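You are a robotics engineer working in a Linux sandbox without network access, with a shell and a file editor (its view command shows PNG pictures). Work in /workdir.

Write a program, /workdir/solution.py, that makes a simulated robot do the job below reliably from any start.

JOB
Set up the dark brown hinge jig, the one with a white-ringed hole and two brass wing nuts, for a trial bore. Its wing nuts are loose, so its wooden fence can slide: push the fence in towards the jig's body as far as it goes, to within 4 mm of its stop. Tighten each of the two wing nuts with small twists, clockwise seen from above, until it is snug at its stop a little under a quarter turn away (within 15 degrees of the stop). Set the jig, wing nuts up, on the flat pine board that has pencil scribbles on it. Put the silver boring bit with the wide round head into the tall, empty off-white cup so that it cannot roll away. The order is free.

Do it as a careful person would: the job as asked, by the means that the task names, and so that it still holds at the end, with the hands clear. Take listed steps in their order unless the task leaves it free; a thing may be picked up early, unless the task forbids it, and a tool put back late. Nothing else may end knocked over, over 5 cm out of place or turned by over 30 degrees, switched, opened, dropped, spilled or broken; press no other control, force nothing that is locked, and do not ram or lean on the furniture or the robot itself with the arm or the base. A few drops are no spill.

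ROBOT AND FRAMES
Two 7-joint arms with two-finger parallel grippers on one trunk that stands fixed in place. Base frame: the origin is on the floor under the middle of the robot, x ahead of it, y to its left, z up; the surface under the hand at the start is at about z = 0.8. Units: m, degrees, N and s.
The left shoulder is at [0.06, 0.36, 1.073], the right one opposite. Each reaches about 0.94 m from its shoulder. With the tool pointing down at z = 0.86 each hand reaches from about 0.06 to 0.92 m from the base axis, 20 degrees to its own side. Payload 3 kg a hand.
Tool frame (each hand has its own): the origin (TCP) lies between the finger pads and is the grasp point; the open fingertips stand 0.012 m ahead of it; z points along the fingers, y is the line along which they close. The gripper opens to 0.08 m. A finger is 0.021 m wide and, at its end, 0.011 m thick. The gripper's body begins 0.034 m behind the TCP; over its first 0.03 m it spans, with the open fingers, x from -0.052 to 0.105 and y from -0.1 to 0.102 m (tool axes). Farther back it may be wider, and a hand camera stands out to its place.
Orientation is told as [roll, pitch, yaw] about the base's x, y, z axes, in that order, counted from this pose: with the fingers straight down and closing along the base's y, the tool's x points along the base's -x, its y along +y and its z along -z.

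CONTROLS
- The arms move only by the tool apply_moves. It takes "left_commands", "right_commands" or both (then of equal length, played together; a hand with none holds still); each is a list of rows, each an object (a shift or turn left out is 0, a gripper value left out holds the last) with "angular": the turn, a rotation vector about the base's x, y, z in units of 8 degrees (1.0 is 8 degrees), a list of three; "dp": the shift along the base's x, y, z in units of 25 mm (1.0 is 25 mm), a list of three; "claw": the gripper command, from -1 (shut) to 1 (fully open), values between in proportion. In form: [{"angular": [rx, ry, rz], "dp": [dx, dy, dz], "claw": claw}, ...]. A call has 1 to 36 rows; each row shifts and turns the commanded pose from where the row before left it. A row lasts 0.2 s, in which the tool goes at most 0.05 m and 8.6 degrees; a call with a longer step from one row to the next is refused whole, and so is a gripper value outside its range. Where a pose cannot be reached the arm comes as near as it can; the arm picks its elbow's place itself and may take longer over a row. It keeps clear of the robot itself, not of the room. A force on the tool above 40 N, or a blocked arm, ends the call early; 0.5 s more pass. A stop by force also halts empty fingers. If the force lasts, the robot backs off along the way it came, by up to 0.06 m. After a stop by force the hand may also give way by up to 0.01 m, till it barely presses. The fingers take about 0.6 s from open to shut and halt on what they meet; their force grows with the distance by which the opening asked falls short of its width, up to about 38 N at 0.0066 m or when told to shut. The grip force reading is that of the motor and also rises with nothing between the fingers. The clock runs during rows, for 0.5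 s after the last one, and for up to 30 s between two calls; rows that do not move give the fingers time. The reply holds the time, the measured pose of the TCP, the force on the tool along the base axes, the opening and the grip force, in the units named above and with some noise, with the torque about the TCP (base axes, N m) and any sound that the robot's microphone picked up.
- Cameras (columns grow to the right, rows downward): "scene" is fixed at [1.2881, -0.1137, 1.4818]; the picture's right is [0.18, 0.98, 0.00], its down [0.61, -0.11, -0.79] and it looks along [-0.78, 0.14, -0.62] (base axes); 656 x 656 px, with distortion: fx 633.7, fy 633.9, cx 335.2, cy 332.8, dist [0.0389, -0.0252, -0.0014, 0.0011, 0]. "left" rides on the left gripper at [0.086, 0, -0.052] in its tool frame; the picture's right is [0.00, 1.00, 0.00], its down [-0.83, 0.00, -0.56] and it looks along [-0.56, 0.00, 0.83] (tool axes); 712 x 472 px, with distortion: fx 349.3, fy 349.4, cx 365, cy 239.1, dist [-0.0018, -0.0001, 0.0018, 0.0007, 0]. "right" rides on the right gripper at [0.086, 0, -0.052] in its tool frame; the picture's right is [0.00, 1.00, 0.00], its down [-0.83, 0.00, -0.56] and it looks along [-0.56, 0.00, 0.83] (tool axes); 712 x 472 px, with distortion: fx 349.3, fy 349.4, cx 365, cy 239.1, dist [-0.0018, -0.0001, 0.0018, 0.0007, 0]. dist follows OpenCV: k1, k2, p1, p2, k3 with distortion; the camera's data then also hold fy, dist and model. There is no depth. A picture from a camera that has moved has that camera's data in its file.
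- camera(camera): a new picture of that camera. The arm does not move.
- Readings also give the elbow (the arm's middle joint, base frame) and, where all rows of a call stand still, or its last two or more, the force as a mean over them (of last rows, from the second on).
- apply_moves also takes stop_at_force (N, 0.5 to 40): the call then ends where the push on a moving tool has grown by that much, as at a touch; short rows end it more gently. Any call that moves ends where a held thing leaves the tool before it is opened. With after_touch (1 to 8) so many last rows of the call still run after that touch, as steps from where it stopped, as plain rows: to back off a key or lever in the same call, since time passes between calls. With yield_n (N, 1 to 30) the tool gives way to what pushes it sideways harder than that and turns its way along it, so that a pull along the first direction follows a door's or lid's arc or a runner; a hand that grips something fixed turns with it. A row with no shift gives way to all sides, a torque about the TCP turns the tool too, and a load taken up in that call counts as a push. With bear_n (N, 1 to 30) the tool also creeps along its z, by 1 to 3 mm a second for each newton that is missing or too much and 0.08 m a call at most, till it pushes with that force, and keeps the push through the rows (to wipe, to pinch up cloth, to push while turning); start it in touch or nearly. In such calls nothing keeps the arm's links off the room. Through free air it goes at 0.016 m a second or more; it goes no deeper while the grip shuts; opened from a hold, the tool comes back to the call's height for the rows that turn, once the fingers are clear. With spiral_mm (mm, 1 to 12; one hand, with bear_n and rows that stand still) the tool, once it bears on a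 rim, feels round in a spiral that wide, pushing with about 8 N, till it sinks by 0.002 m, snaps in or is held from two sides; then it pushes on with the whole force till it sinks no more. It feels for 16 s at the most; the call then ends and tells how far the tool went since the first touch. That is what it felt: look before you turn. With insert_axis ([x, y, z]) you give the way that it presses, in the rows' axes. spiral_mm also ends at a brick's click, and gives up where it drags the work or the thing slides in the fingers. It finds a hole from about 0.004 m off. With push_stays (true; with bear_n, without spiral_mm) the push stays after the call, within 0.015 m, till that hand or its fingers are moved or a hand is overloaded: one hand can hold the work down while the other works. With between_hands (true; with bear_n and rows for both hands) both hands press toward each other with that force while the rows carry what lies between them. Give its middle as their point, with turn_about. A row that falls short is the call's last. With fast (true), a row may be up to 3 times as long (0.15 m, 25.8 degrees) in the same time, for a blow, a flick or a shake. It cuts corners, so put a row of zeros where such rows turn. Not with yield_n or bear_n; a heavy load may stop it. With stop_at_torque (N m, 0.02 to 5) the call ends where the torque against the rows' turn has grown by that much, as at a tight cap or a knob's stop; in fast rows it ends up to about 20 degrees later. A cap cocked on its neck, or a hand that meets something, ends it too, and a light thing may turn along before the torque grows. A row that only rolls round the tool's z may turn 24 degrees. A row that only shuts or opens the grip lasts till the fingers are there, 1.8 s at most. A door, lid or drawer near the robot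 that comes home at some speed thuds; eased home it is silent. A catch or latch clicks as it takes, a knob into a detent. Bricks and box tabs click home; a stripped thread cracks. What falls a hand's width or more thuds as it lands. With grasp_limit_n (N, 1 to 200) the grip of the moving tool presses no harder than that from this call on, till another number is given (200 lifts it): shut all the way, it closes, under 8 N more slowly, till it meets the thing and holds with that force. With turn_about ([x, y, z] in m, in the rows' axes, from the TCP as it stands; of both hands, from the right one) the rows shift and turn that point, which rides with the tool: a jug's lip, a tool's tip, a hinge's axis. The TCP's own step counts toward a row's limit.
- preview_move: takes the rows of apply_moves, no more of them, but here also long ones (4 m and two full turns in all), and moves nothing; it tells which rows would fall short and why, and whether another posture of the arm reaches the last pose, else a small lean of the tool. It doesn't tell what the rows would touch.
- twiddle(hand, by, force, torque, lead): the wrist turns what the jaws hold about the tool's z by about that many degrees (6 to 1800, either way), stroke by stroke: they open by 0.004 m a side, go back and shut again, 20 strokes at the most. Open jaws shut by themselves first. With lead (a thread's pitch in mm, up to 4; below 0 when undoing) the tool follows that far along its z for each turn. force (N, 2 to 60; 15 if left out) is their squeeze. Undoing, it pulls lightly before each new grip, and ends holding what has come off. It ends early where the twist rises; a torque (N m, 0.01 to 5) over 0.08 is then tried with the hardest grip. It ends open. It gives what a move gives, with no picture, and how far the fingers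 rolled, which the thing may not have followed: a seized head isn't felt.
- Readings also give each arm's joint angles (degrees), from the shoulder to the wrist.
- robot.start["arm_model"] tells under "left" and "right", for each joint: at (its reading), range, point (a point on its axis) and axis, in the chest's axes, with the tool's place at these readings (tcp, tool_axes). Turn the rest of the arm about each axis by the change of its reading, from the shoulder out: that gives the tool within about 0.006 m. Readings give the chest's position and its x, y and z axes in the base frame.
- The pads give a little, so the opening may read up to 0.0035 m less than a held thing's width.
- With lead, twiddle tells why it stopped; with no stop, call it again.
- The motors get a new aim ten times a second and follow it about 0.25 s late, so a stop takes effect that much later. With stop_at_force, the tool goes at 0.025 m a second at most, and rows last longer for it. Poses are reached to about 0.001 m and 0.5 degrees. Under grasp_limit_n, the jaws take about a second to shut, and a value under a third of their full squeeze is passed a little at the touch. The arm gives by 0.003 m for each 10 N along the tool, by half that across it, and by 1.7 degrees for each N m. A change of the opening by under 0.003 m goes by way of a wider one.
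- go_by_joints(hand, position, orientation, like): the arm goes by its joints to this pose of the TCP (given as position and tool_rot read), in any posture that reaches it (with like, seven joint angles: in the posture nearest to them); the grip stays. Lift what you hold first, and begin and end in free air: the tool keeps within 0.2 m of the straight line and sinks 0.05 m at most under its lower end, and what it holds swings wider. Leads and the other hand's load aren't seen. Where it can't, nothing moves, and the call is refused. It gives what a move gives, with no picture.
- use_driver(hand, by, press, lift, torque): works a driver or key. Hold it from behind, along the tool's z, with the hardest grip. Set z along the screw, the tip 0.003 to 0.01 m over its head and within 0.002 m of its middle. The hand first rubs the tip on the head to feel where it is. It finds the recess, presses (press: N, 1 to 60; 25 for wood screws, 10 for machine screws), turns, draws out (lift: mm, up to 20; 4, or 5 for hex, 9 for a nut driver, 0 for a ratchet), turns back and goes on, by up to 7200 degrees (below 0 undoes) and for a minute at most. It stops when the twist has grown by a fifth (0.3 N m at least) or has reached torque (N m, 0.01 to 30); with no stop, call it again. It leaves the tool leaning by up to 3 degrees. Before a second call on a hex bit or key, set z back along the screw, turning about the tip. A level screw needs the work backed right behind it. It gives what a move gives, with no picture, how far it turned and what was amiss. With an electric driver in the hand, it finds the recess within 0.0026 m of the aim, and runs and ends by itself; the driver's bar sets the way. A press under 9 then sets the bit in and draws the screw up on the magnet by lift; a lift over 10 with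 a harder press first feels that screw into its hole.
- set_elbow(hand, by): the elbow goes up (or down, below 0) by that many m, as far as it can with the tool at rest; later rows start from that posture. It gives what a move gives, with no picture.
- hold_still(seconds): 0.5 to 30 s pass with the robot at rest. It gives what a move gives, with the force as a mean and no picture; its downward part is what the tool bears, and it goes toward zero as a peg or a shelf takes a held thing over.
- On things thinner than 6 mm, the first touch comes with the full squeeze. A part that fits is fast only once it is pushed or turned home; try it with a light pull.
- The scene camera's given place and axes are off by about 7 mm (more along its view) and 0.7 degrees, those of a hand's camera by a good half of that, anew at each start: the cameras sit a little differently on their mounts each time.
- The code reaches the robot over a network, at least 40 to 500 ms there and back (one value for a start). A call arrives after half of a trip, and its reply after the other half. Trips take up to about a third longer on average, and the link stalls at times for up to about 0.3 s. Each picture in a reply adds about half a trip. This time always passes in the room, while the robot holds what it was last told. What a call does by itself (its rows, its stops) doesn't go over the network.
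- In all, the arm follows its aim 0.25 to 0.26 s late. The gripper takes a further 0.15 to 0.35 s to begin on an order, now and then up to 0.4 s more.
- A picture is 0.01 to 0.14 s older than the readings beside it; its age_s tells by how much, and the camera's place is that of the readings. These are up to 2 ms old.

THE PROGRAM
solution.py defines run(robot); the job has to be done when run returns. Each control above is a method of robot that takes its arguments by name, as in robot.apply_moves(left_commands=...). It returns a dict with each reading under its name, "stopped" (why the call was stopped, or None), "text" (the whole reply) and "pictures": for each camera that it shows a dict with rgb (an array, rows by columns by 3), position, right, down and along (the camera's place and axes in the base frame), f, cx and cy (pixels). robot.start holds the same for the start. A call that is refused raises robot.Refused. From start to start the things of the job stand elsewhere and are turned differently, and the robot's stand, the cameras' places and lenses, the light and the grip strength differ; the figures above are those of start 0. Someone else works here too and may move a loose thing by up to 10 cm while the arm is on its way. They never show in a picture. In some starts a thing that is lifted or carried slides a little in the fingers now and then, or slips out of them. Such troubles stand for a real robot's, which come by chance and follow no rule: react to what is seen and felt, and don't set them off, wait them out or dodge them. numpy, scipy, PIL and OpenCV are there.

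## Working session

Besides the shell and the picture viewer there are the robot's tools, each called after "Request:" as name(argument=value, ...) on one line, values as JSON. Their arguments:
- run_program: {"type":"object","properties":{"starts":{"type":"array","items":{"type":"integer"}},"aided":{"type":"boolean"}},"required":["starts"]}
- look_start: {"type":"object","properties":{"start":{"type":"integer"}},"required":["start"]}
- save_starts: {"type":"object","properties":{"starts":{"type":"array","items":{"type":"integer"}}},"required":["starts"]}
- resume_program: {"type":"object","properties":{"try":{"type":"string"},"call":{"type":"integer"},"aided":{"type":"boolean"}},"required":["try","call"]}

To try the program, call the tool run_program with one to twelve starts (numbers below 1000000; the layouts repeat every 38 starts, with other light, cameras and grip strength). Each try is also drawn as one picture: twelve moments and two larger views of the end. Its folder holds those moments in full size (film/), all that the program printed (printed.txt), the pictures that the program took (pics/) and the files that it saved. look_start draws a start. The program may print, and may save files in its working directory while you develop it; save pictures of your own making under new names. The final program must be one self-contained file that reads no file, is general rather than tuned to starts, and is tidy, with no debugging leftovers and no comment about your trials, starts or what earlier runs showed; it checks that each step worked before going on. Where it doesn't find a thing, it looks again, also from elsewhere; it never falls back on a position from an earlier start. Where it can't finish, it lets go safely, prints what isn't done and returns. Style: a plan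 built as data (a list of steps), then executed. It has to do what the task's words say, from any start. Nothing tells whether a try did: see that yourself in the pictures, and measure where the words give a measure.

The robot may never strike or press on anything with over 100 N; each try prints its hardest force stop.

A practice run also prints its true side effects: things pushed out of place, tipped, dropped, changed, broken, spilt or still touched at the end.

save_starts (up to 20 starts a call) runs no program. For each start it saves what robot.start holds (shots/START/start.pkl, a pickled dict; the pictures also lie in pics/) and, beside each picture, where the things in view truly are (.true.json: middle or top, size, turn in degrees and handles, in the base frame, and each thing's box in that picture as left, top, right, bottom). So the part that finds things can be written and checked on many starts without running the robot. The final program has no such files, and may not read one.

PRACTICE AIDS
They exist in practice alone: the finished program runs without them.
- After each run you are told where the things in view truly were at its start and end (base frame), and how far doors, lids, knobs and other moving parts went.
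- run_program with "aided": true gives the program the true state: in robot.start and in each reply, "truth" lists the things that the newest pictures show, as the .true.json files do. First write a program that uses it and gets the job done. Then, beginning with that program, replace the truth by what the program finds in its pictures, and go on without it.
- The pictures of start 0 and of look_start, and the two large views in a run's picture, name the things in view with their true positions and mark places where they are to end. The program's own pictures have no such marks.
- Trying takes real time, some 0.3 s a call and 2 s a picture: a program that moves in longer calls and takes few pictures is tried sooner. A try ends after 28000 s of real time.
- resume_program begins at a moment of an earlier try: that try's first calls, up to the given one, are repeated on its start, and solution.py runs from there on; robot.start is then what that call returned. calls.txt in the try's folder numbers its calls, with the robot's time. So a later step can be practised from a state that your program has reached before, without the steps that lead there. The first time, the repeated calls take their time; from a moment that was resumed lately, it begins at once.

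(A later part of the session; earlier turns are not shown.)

View /workdir/dev/m0.png

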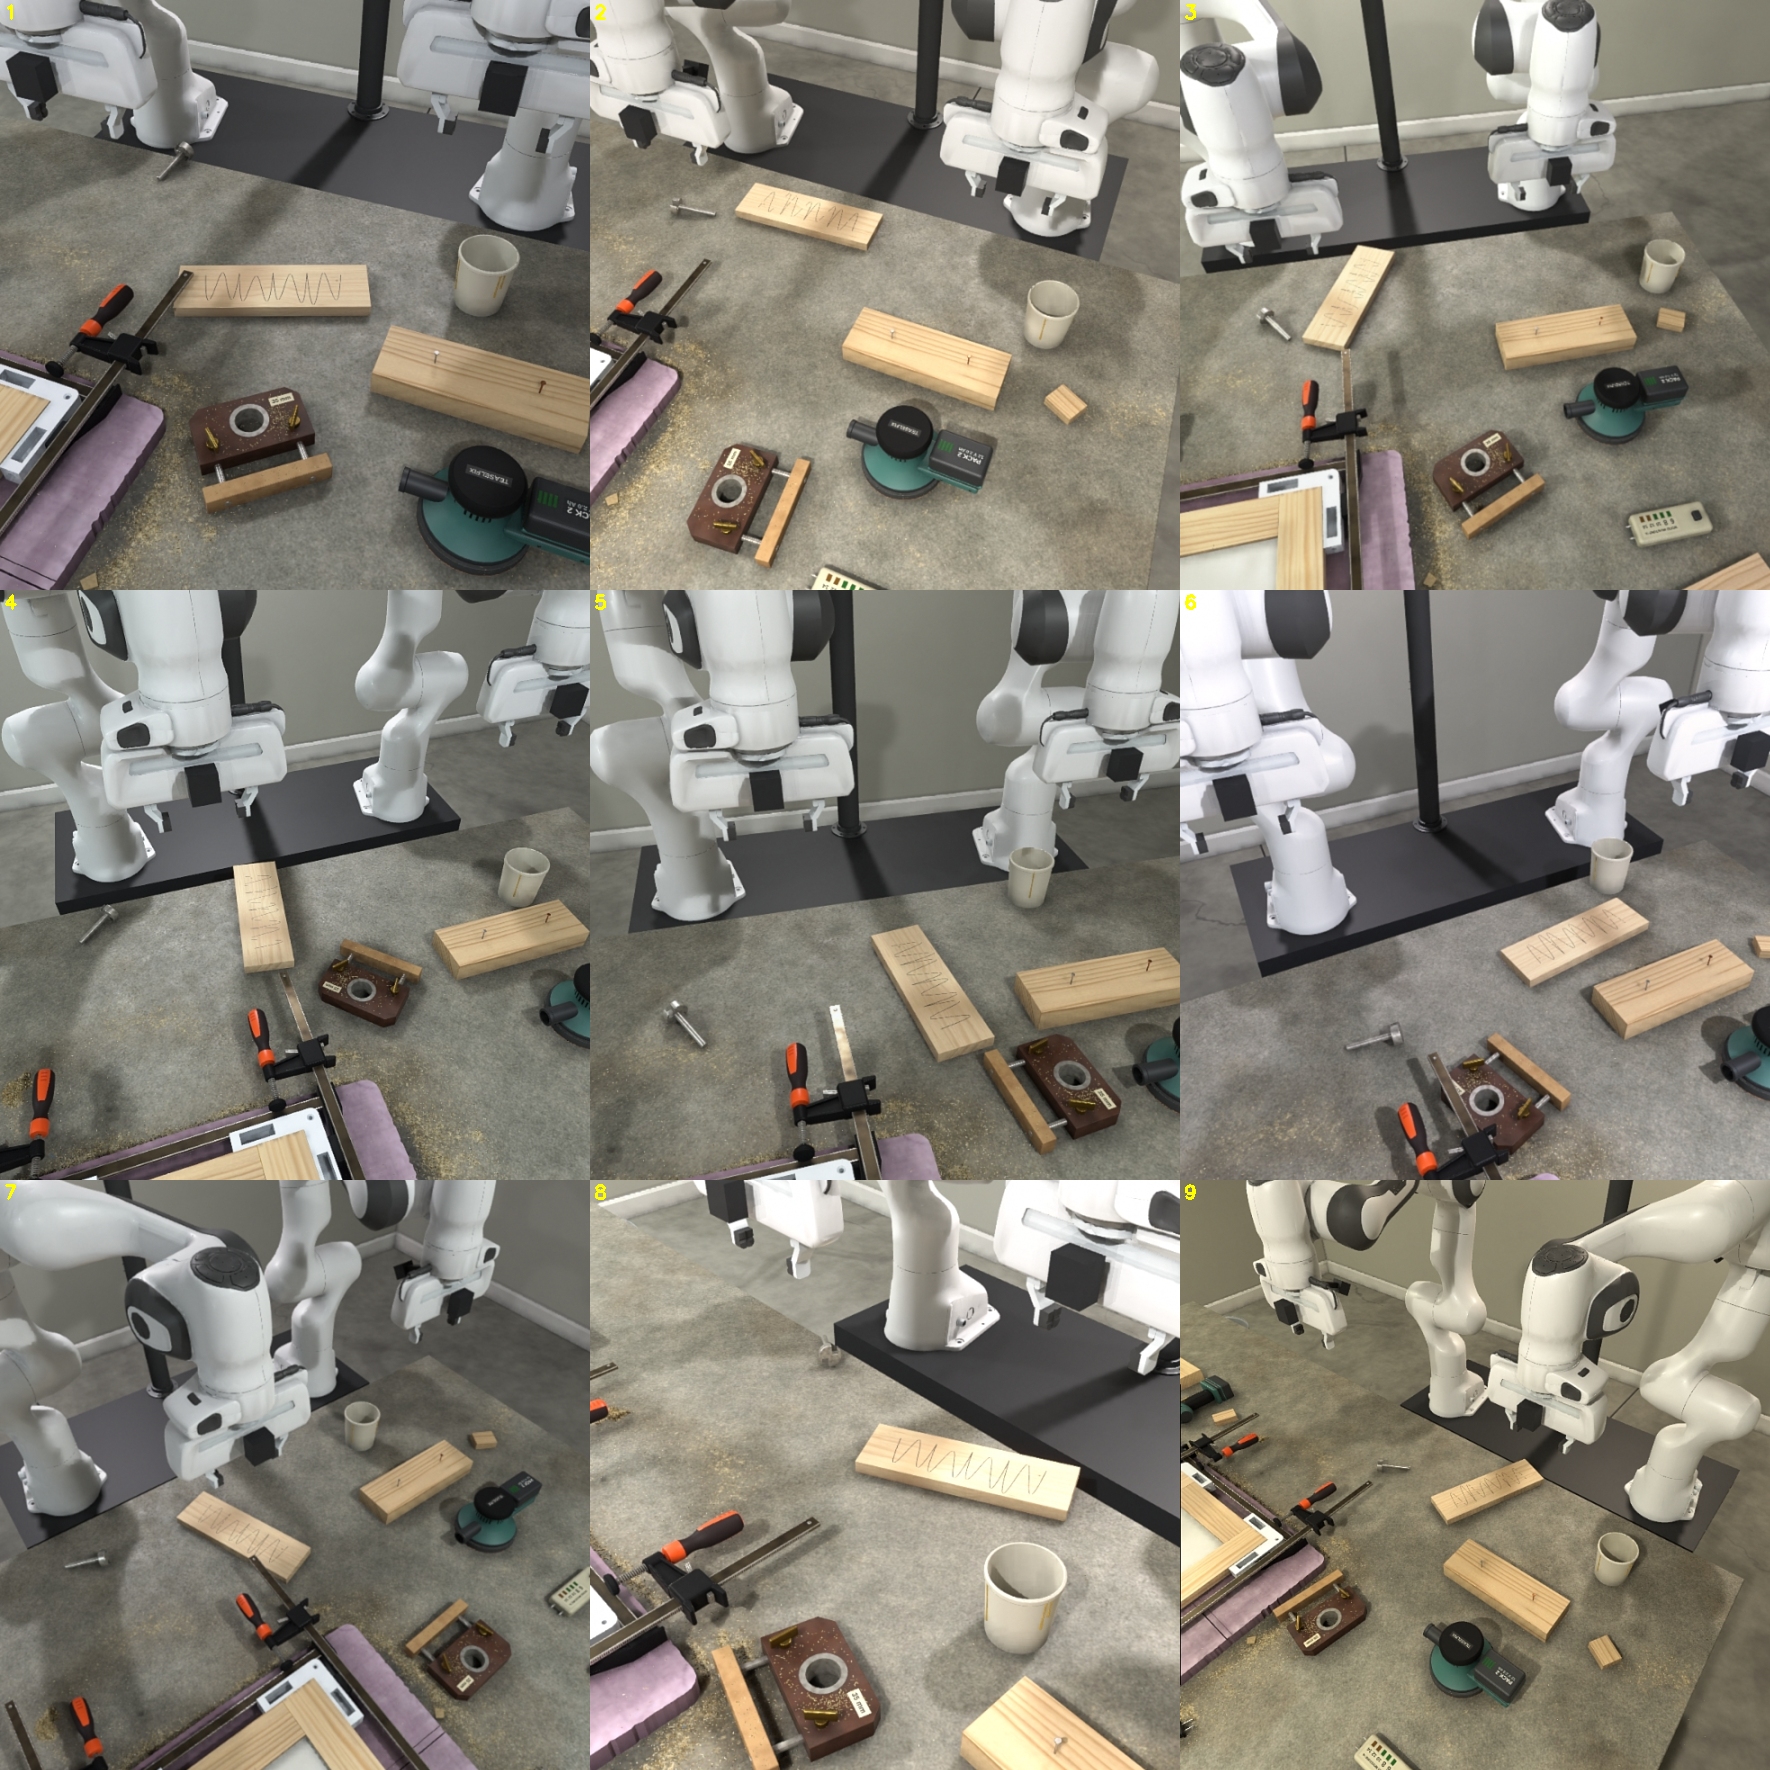

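View /workdir/dev/m1.png

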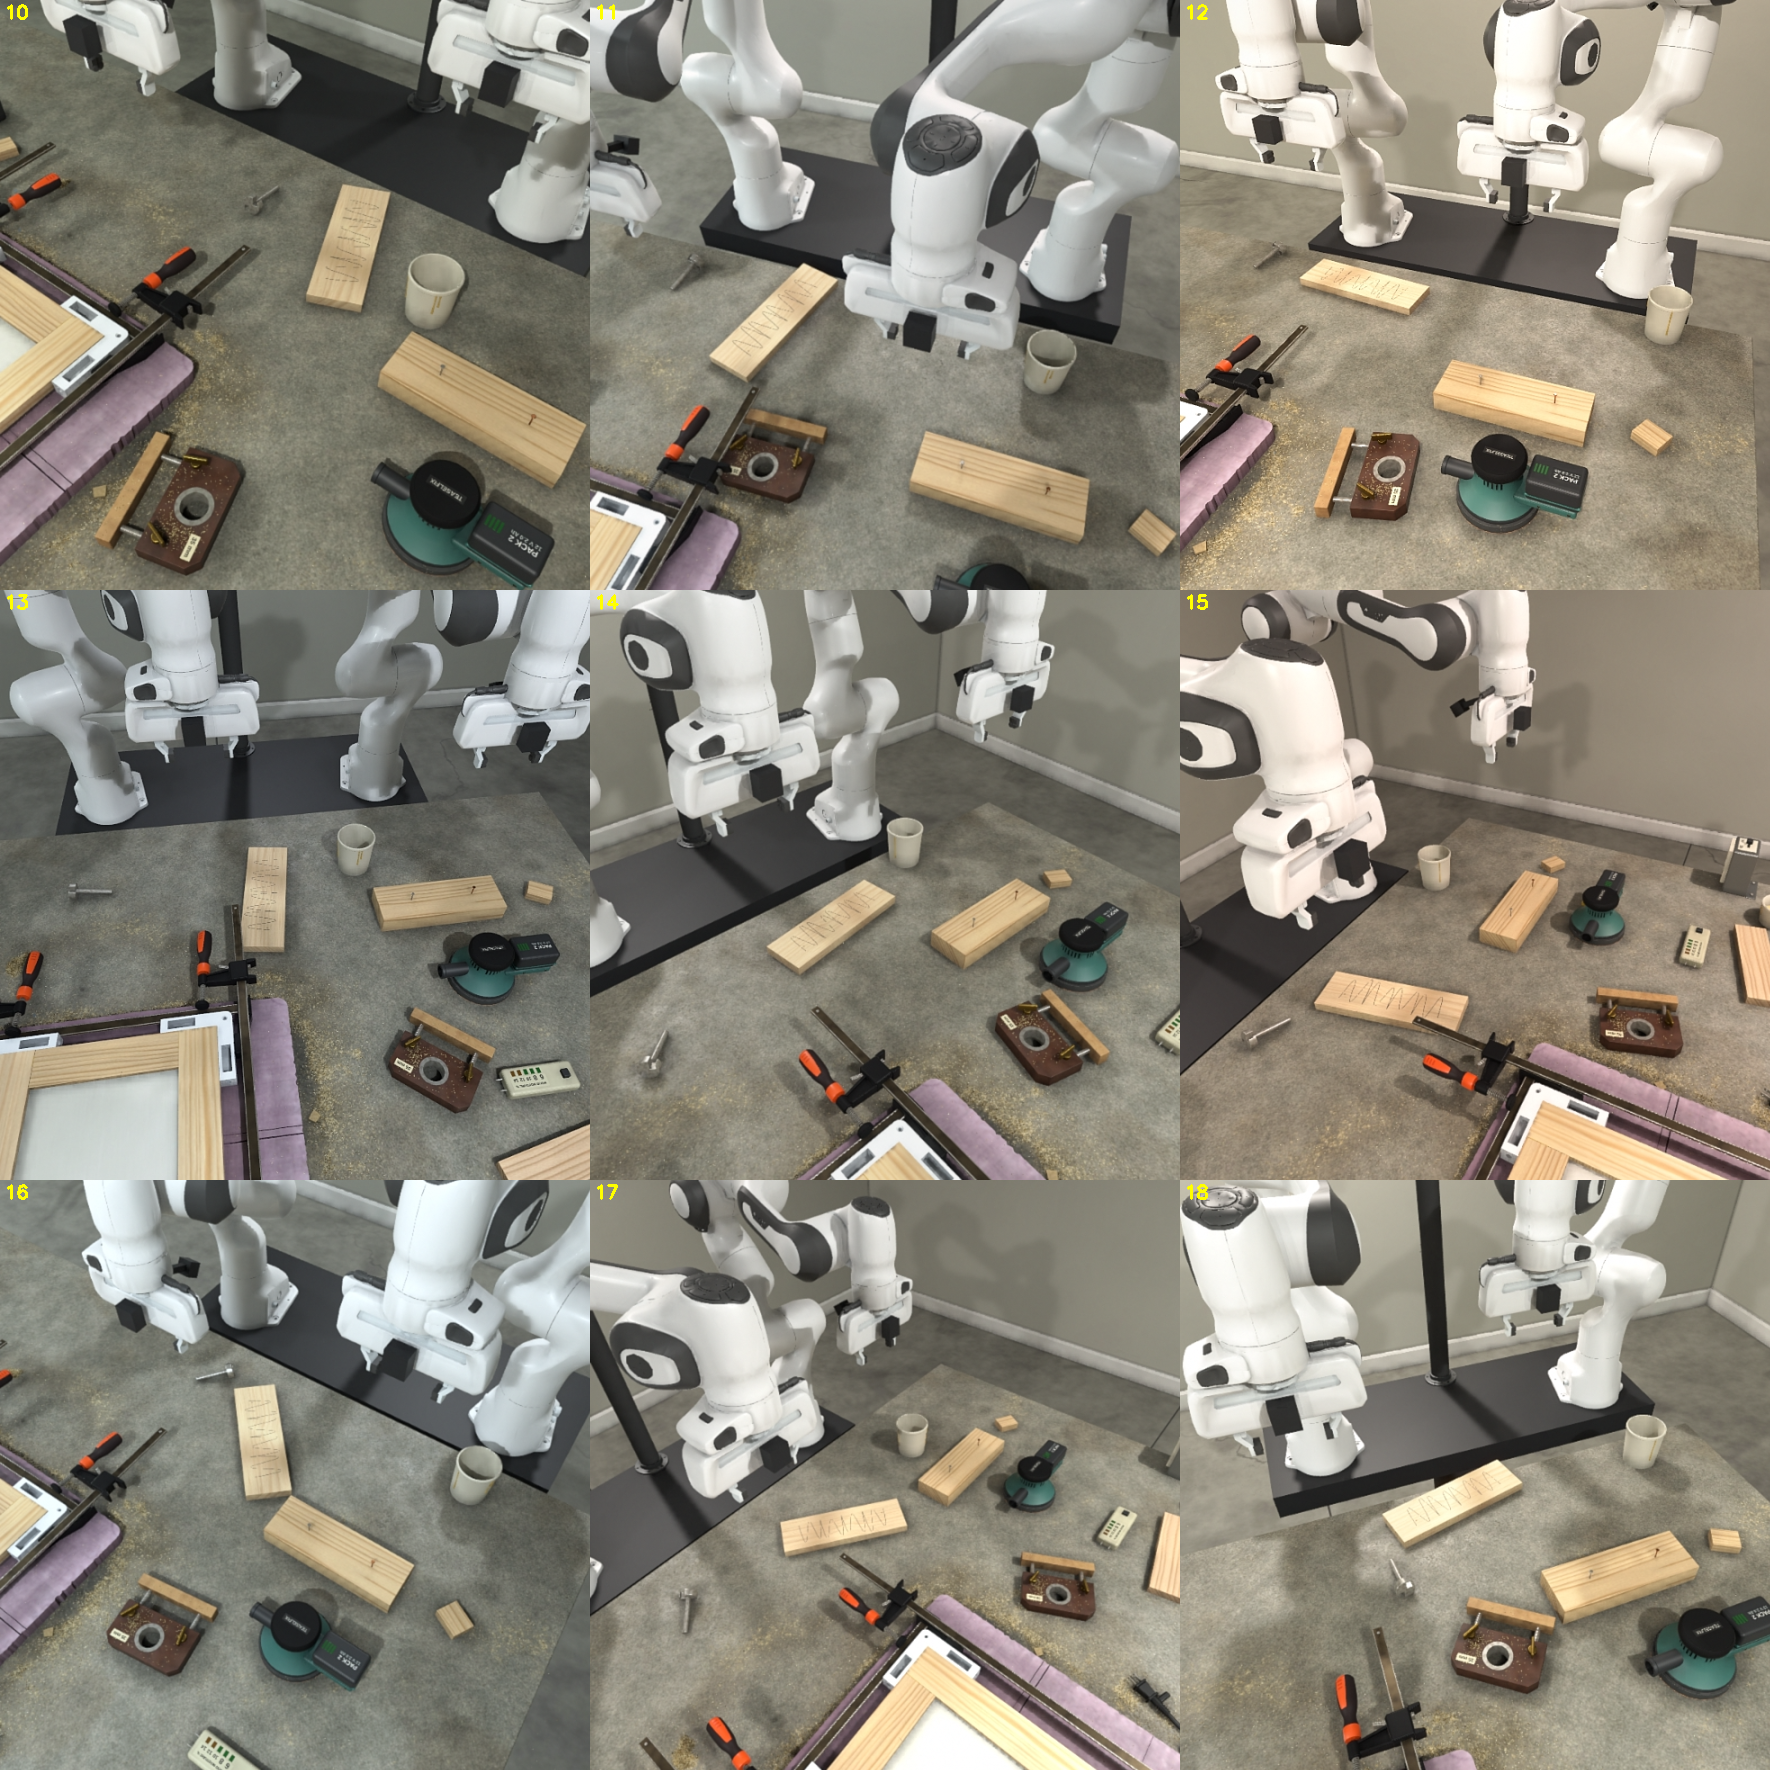

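View /workdir/dev/m2.png

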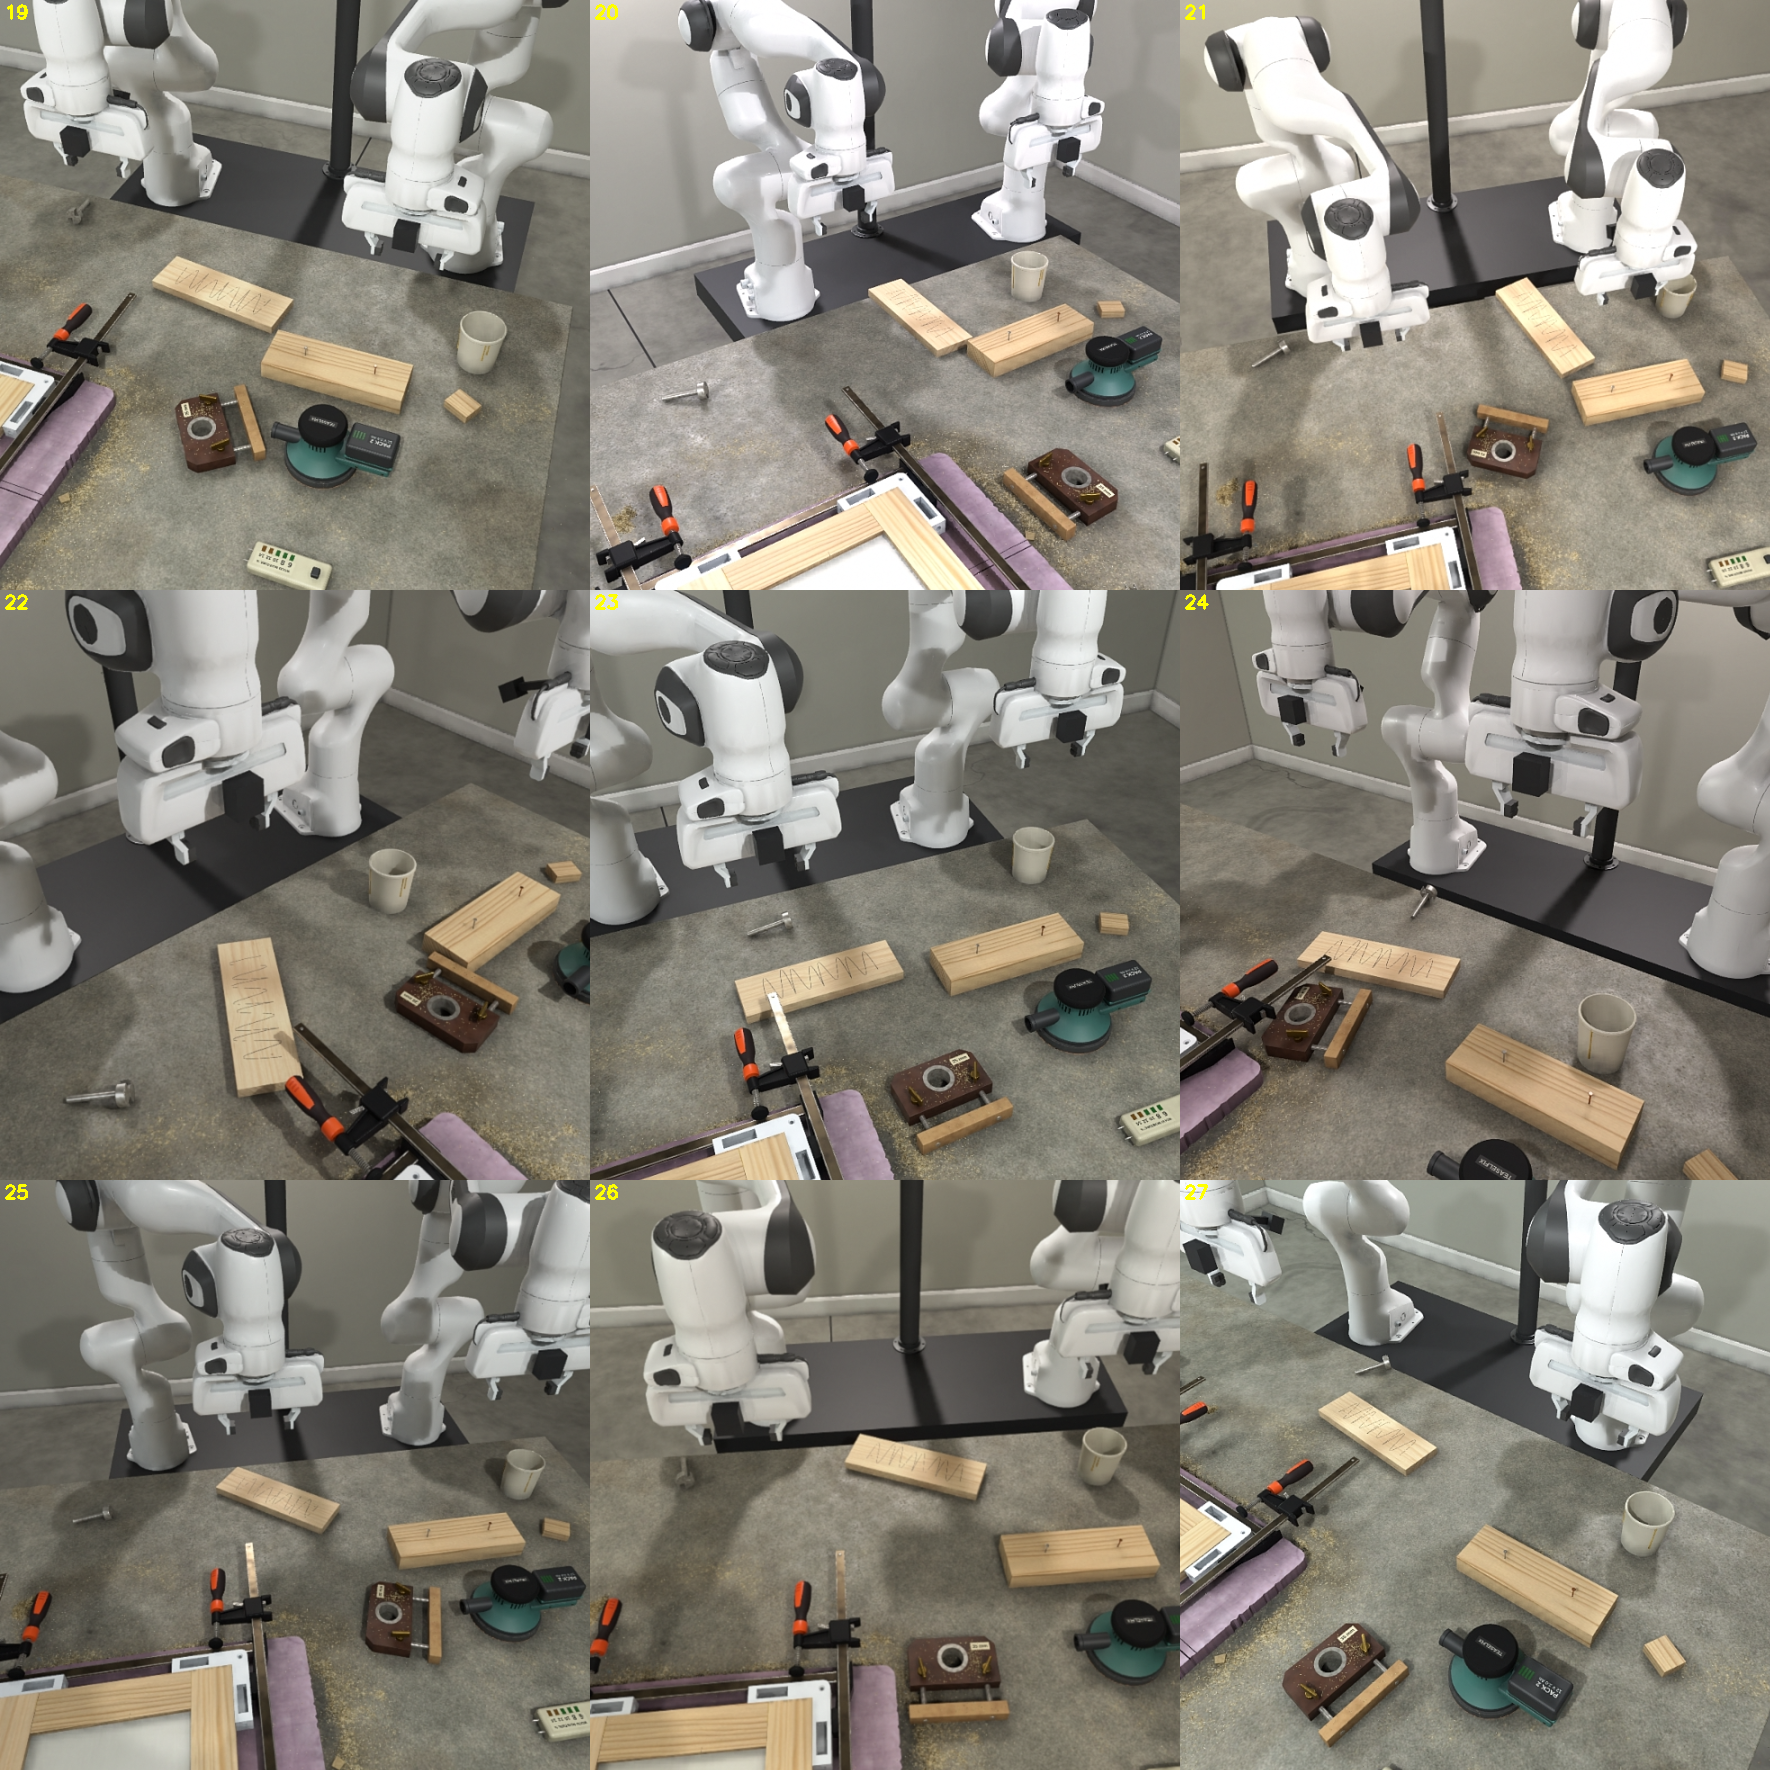

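View /workdir/dev/m3.png

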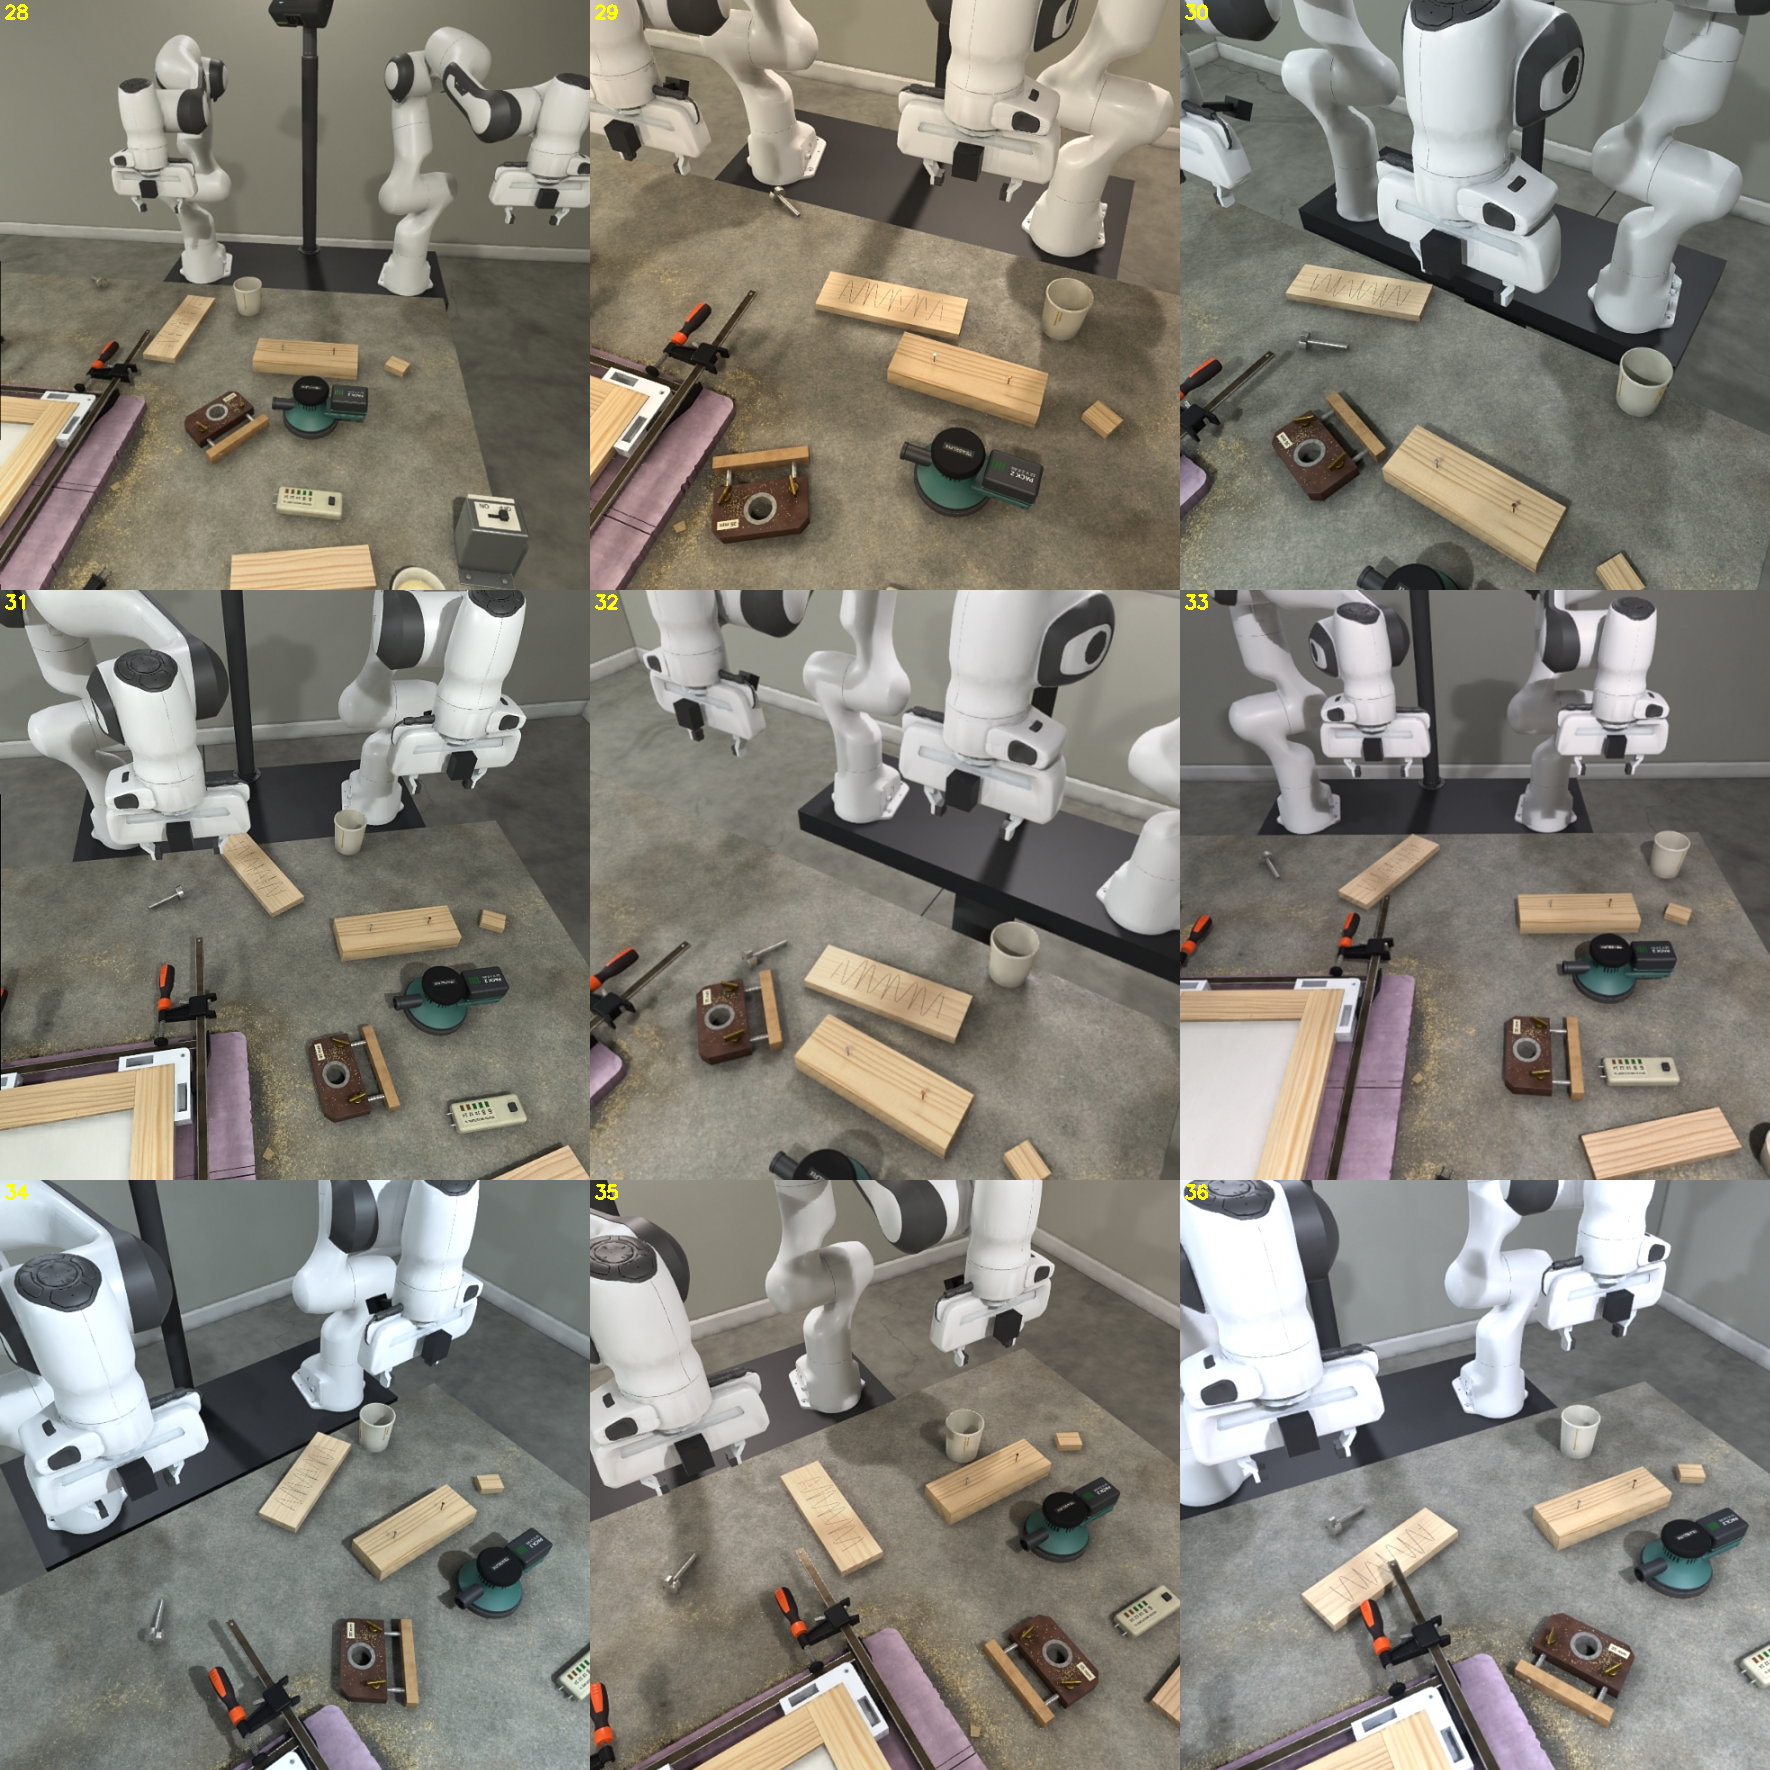

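```bash
cd /workdir; python3 - <<'E'
import pickle,json,numpy as np
np.set_printoptions(precision=3,suppress=True)
names={}
for s in range(40):
    st=pickle.load(open(f'shots/{s}/start.pkl','rb'))
    T={}
    for c in ['scene','left','right']:
        for t in json.load(open(f'shots/{s}/pics/000_{c}.true.json'))['things']:
            T[t['name']]=t; names[t['name']]=names.get(t['name'],0)+1
    p=st['pictures']
    j=np.array(T['hinge boring jig']['centre'][:2]);b=np.array(T['hinge cup bit']['centre'][:2]);c=np.array(T['mixing cup']['centre'][:2])
    L=np.array([.06,.36]);R=np.array([.06,-.36])
    d=lambda a,b:f'{np.linalg.norm(a-b):.2f}'
    pb=T.get('pine block with nails',{})
    print(s,'chz',st['chest position'][2],'f',p['scene']['f'],p['left']['f'],p['right']['f'],'jig',d(j,L),d(j,R),'bit',d(b,L),d(b,R),'cup',d(c,L),d(c,R),'blk',pb.get('centre',[0,0])[:2],pb.get('yaw'),st['left_tool_rot'],st['left_position'][2],st['right_position'][2])
print(names)
print(p['left']['rgb'].shape,p['scene']['rgb'].shape)
E
```

```text
0 chz 1.0731 f 633.7 349.3 349.3 jig 0.85 0.90 bit 0.70 0.51 cup 0.44 0.72 blk [0.615, 0.27] -90.0 [0.0, 0.0, 0.0] 1.1774 1.1308
1 chz 1.0731 f 776.1 349.3 349.3 jig 0.71 0.82 bit 0.63 0.23 cup 0.33 0.77 blk [0.565, 0.37] -90.0 [0.0, 0.0, 0.0] 1.1625 1.1382
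2 chz 1.0731 f 725.3 349.3 349.3 jig 0.87 0.95 bit 0.73 0.35 cup 0.37 0.88 blk [0.565, 0.27] -90.0 [0.0, 0.0, 0.0] 1.1289 1.1295
3 chz 1.0731 f 634.2 349.3 349.3 jig 0.85 0.89 bit 0.77 0.41 cup 0.46 0.98 blk [0.615, 0.27] -90.0 [0.0, 0.0, 0.0] 1.1239 1.1267
4 chz 1.073 f 628.2 349.3 349.3 jig 0.67 0.70 bit 0.81 0.28 cup 0.45 0.89 blk [0.615, 0.32] -90.0 [0.0, 0.0, 0.0] 1.1961 1.2014
5 chz 1.073 f 687.7 349.3 349.3 jig 0.69 0.82 bit 0.84 0.43 cup 0.25 0.67 blk [0.565, 0.27] -90.0 [0.0, 0.0, 0.0] 1.1107 1.1437
6 chz 1.0729 f 674.3 349.3 349.3 jig 0.87 0.62 bit 0.84 0.44 cup 0.30 0.62 blk [0.615, 0.12] -90.0 [0.0, 0.0, 0.0] 1.2033 1.2043
7 chz 1.073 f 629.9 349.3 349.3 jig 0.92 0.96 bit 0.81 0.27 cup 0.33 0.70 blk [0.565, 0.27] -90.0 [0.0, 0.0, 0.0] 1.1973 1.196
8 chz 1.0732 f 876.0 349.3 349.3 jig 0.68 0.82 bit 0.74 0.24 cup 0.46 0.74 blk [0.615, 0.42] -90.0 [0.0, 0.0, 0.0] 1.1458 1.133
9 chz 1.0731 f 537.1 349.3 349.3 jig 0.86 0.85 bit 0.70 0.40 cup 0.32 0.80 blk [0.565, 0.22] -90.0 [0.0, 0.0, 0.0] 1.1795 1.2088
10 chz 1.0731 f 729.9 349.3 349.3 jig 0.85 1.05 bit 0.52 0.46 cup 0.39 0.79 blk [0.565, 0.47] -90.0 [0.0, 0.0, 0.0] 1.1385 1.138
11 chz 1.073 f 655.3 349.3 349.3 jig 0.76 0.72 bit 0.81 0.31 cup 0.32 0.79 blk [0.615, 0.32] -90.0 [0.0, 0.0, 0.0] 1.1261 1.1388
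12 chz 1.073 f 656.3 349.3 349.3 jig 0.81 0.88 bit 0.88 0.31 cup 0.27 0.84 blk [0.615, 0.22] -90.0 [0.0, 0.0, 0.0] 1.1293 1.1665
13 chz 1.0731 f 593.6 349.3 349.3 jig 0.86 1.05 bit 0.81 0.37 cup 0.38 0.68 blk [0.565, 0.37] -90.0 [0.0, 0.0, 0.0] 1.1728 1.1748
14 chz 1.0732 f 654.3 349.3 349.3 jig 0.84 0.92 bit 0.84 0.41 cup 0.27 0.71 blk [0.615, 0.27] -90.0 [0.0, 0.0, 0.0] 1.1801 1.1888
15 chz 1.073 f 594.6 349.3 349.3 jig 0.87 0.97 bit 0.57 0.31 cup 0.26 0.80 blk [0.565, 0.37] -90.0 [0.0, 0.0, 0.0] 1.2006 1.1942
16 chz 1.073 f 649.4 349.3 349.3 jig 0.87 0.91 bit 0.66 0.30 cup 0.24 0.76 blk [0.565, 0.22] -90.0 [0.0, 0.0, 0.0] 1.209 1.1118
17 chz 1.0731 f 555.1 349.3 349.3 jig 0.87 1.07 bit 0.66 0.34 cup 0.36 0.89 blk [0.565, 0.47] -90.0 [0.0, 0.0, 0.0] 1.1387 1.1846
18 chz 1.073 f 619.0 349.3 349.3 jig 0.87 0.70 bit 0.80 0.47 cup 0.34 0.73 blk [0, 0] None [0.0, 0.0, 0.0] 1.1445 1.1643
19 chz 1.0729 f 868.9 349.3 349.3 jig 0.77 0.82 bit 0.87 0.26 cup 0.39 0.89 blk [0.565, 0.22] -90.0 [0.0, 0.0, 0.0] 1.1488 1.1863
20 chz 1.073 f 885.3 349.3 349.3 jig 1.04 0.86 bit 1.10 0.44 cup 0.43 0.57 blk [0.565, -0.03] -90.0 [0.0, 0.0, 0.0] 1.1716 1.1112
21 chz 1.0729 f 754.3 349.3 349.3 jig 0.74 0.70 bit 0.89 0.30 cup 0.35 0.87 blk [0.615, 0.27] -90.0 [0.0, 0.0, 0.0] 1.1341 1.1113
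22 chz 1.0729 f 709.9 349.3 349.3 jig 0.65 0.71 bit 0.85 0.38 cup 0.38 0.64 blk [0.565, 0.27] -90.0 [0.0, 0.0, 0.0] 1.1517 1.1784
23 chz 1.0729 f 852.4 349.3 349.3 jig 0.79 0.82 bit 0.54 0.37 cup 0.30 0.85 blk [0.565, 0.27] -90.0 [0.0, 0.0, 0.0] 1.2029 1.1717
24 chz 1.0732 f 645.2 349.3 349.3 jig 0.82 0.66 bit 0.62 0.31 cup 0.45 0.76 blk [0.615, 0.22] -90.0 [0.0, 0.0, 0.0] 1.1994 1.1735
25 chz 1.0729 f 591.6 349.3 349.3 jig 0.72 0.80 bit 0.90 0.33 cup 0.38 0.91 blk [0, 0] None [0.0, 0.0, 0.0] 1.1973 1.1423
26 chz 1.0729 f 688.4 349.3 349.3 jig 0.83 0.81 bit 0.92 0.31 cup 0.34 0.76 blk [0.615, 0.22] -90.0 [0.0, 0.0, 0.0] 1.1828 1.1618
27 chz 1.073 f 668.7 349.3 349.3 jig 0.81 1.04 bit 0.57 0.27 cup 0.37 0.98 blk [0.565, 0.47] -90.0 [0.0, 0.0, 0.0] 1.1176 1.1971
28 chz 1.073 f 501.3 349.3 349.3 jig 0.85 0.76 bit 1.03 0.35 cup 0.56 0.37 blk [0, 0] None [0.0, 0.0, 0.0] 1.1617 1.1436
29 chz 1.0731 f 681.4 349.3 349.3 jig 0.89 0.93 bit 0.62 0.23 cup 0.32 0.82 blk [0.565, 0.27] -90.0 [0.0, 0.0, 0.0] 1.1939 1.1517
30 chz 1.0728 f 643.7 349.3 349.3 jig 0.69 0.76 bit 0.62 0.53 cup 0.28 0.86 blk [0.615, 0.32] -90.0 [0.0, 0.0, 0.0] 1.1959 1.1951
31 chz 1.0732 f 542.7 349.3 349.3 jig 0.84 0.91 bit 0.67 0.35 cup 0.24 0.63 blk [0.565, 0.27] -90.0 [0.0, 0.0, 0.0] 1.1904 1.1549
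32 chz 1.0728 f 620.2 349.3 349.3 jig 0.87 0.73 bit 0.78 0.57 cup 0.39 0.66 blk [0.715, 0.12] -90.0 [0.0, 0.0, 0.0] 1.1854 1.1446
33 chz 1.0729 f 589.9 349.3 349.3 jig 0.86 1.04 bit 0.79 0.32 cup 0.42 1.03 blk [0.565, 0.37] -90.0 [0.0, 0.0, 0.0] 1.1397 1.1315
34 chz 1.0731 f 595.6 349.3 349.3 jig 0.79 0.71 bit 0.81 0.39 cup 0.26 0.68 blk [0.565, 0.17] -90.0 [0.0, 0.0, 0.0] 1.1989 1.2106
35 chz 1.073 f 635.0 349.3 349.3 jig 0.87 1.11 bit 0.64 0.44 cup 0.41 0.93 blk [0.565, 0.47] -90.0 [0.0, 0.0, 0.0] 1.1684 1.1833
36 chz 1.0728 f 629.1 349.3 349.3 jig 0.79 0.88 bit 0.58 0.38 cup 0.32 0.81 blk [0.565, 0.32] -90.0 [0.0, 0.0, 0.0] 1.1762 1.1718
37 chz 1.073 f 625.2 349.3 349.3 jig 0.80 0.95 bit 0.69 0.30 cup 0.24 0.69 blk [0.565, 0.37] -90.0 [0.0, 0.0, 0.0] 1.1655 1.1907
38 chz 1.073 f 643.2 349.3 349.3 jig 0.85 0.90 bit 0.70 0.51 cup 0.44 0.72 blk [0.615, 0.27] -90.0 [0.0, 0.0, 0.0] 1.1463 1.1999
39 chz 1.0729 f 649.0 349.3 349.3 jig 0.71 0.82 bit 0.63 0.23 cup 0.33 0.77 blk [0.565, 0.37] -90.0 [0.0, 0.0, 0.0] 1.1353 1.1956
{'jig fence': 120, 'jig right wing cam': 120, 'jig left wing cam': 120, 'hinge boring jig': 120, 'pencil-marked pine board': 120, 'hinge cup bit': 120, 'mixing cup': 120, 'left long clamp screw handle': 120, 'left long clamp clutch tab': 114, 'left long clamp sliding jaw': 108, 'left long clamp swivel pad': 69, 'copper nail': 114, 'steel nail': 117, 'pine block with nails': 111, 'corner block': 30, 'sander switch': 102, 'pine scrap': 6, 'cordless palm sander': 63, 'battery pack': 54, 'sander pad': 9, 'right long clamp screw handle': 12}
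(472, 712, 3) (656, 656, 3)
```

```bash
cd /workdir; cat > dev/xlib.py <<'E'
import numpy as np, cv2, pickle, time
from scipy.spatial.transform import Rotation as Rot
R0=np.diag([-1.,1,-1])
def rpy(r,p,y): return Rot.from_euler('xyz',[r,p,y],degrees=True).as_matrix()@R0
def rz(a): return Rot.from_euler('z',a,degrees=True).as_matrix()
CAM_P=np.array([.086,0,-.052])
class X:
    def __init__(s,robot):
        s.r=robot; s.st=robot.start; s.n=0; s.truth={}
        s.upd(robot.start)
    def upd(s,r):
        s.st=r if 'left_position' in r else s.st
        for t in r.get('truth',[]) if isinstance(r.get('truth',[]),list) else r['truth'].get('things',[]):
            s.truth[t['name']]=t
        return r
    def pose(s,h): return np.array(s.st[h+'_position']),rpy(*s.st[h+'_tool_rot'])
    def rows(s,h,p,R,step=.04,ang=8.,claw=None,minrows=1):
        p0,Ra=s.pose(h)
        if R is None: R=Ra
        d=np.array(p)-p0; rv=Rot.from_matrix(R@Ra.T).as_rotvec(degrees=True)
        n=int(max(minrows,np.ceil(np.linalg.norm(d)/step),np.ceil(np.linalg.norm(rv)/ang)))
        row={'dp':list(d/n/.025),'angular':list(rv/n/8)}
        if claw is not None: row['claw']=claw
        return [dict(row) for _ in range(n)]
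    def move(s,h,p,R=None,step=.04,ang=8.,claw=None,minrows=1,**kw):
        rows=s.rows(h,p,R,step,ang,claw,minrows)
        t=time.time()
        for i in range(0,len(rows),36):
            r=s.upd(s.r.apply_moves(**{h+'_commands':rows[i:i+36]},**kw))
            if r['stopped']: break
        q,Q=s.pose(h)
        print(f"move {h} t={r['time']} err={np.round((q-p)*1000,1)} rot={r[h+'_tool_rot']} F={r[h+'_ft_force']} T={r[h+'_ft_torque']} open={r[h+'_opening']} gf={r[h+'_finger_force']} stop={r['stopped']} pics={list(r['pictures'])} real={time.time()-t:.1f}")
        return r
    def grip(s,h,c,**kw):
        r=s.upd(s.r.apply_moves(**{h+'_commands':[{'claw':c}]},**kw))
        print(f"grip {h} t={r['time']} F={r[h+'_ft_force']} T={r[h+'_ft_torque']} open={r[h+'_opening']} gf={r[h+'_finger_force']} stop={r['stopped']}")
        return r
    def view(s,h,target,dist,R):
        along=R@np.array([-.5628,0,.8266])
        cam=np.array(target)-along*dist
        return s.move(h,cam-R@CAM_P,R)
    def save(s,r,name):
        pickle.dump({k:(v if k!='pictures' else {c:dict(p) for c,p in v.items()}) for k,v in r.items()},open(name+'.pkl','wb'))
E
cat > dev/x1.py <<'E'
def run(robot):
    x=X(robot)
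    print(type(robot.start['truth']))
    J=np.array(x.truth['hinge boring jig']['centre']); B=np.array(x.truth['hinge cup bit']['centre']); C=np.array(x.truth['mixing cup']['centre']); D=np.array(x.truth['pencil-marked pine board']['centre'])
    J=(J*2+np.array(x.truth['jig fence']['centre']))/3
    r=x.view('left',J,.25,rpy(0,0,0)); print(r['text']); print(r.keys()); x.save(r,'a0')
    r=x.view('left',J,.17,rpy(0,0,-50)); x.save(r,'a1')
    r=x.view('left',J,.17,rpy(0,0,40)); x.save(r,'a2')
    r=x.view('left',J,.17,rpy(0,25,-50)); x.save(r,'a3')
    r=x.view('left',J,.17,rpy(0,-20,-50)); x.save(r,'a4')
    r=x.view('left',J,.17,rpy(0,-20,20)); x.save(r,'a5')
    t=time.time(); r=robot.camera(camera='left'); print(time.time()-t, r.keys(), r['text'])
    t=time.time(); r=robot.hold_still(seconds=.5); print(time.time()-t, r.keys(), r['text'])
    r=x.move('left',[.5,.3,1.05],rpy(0,0,0))
    r=x.view('left',C+[0,0,.02],.2,rpy(0,0,0)); x.save(r,'a6')
    r=x.view('left',C+[0,0,.02],.2,rpy(0,30,0)); x.save(r,'a7')
    r=x.view('right',B+[0,0,0],.2,rpy(0,20,60)); x.save(r,'a8')
    r=x.view('right',B+[0,0,0],.14,rpy(0,0,80)); x.save(r,'a9')
    print(robot.preview_move(left_commands=[{'dp':[20,0,-4]}]))
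E
cat dev/xlib.py dev/x1.py > solution.py
```

```text
(no output)
```

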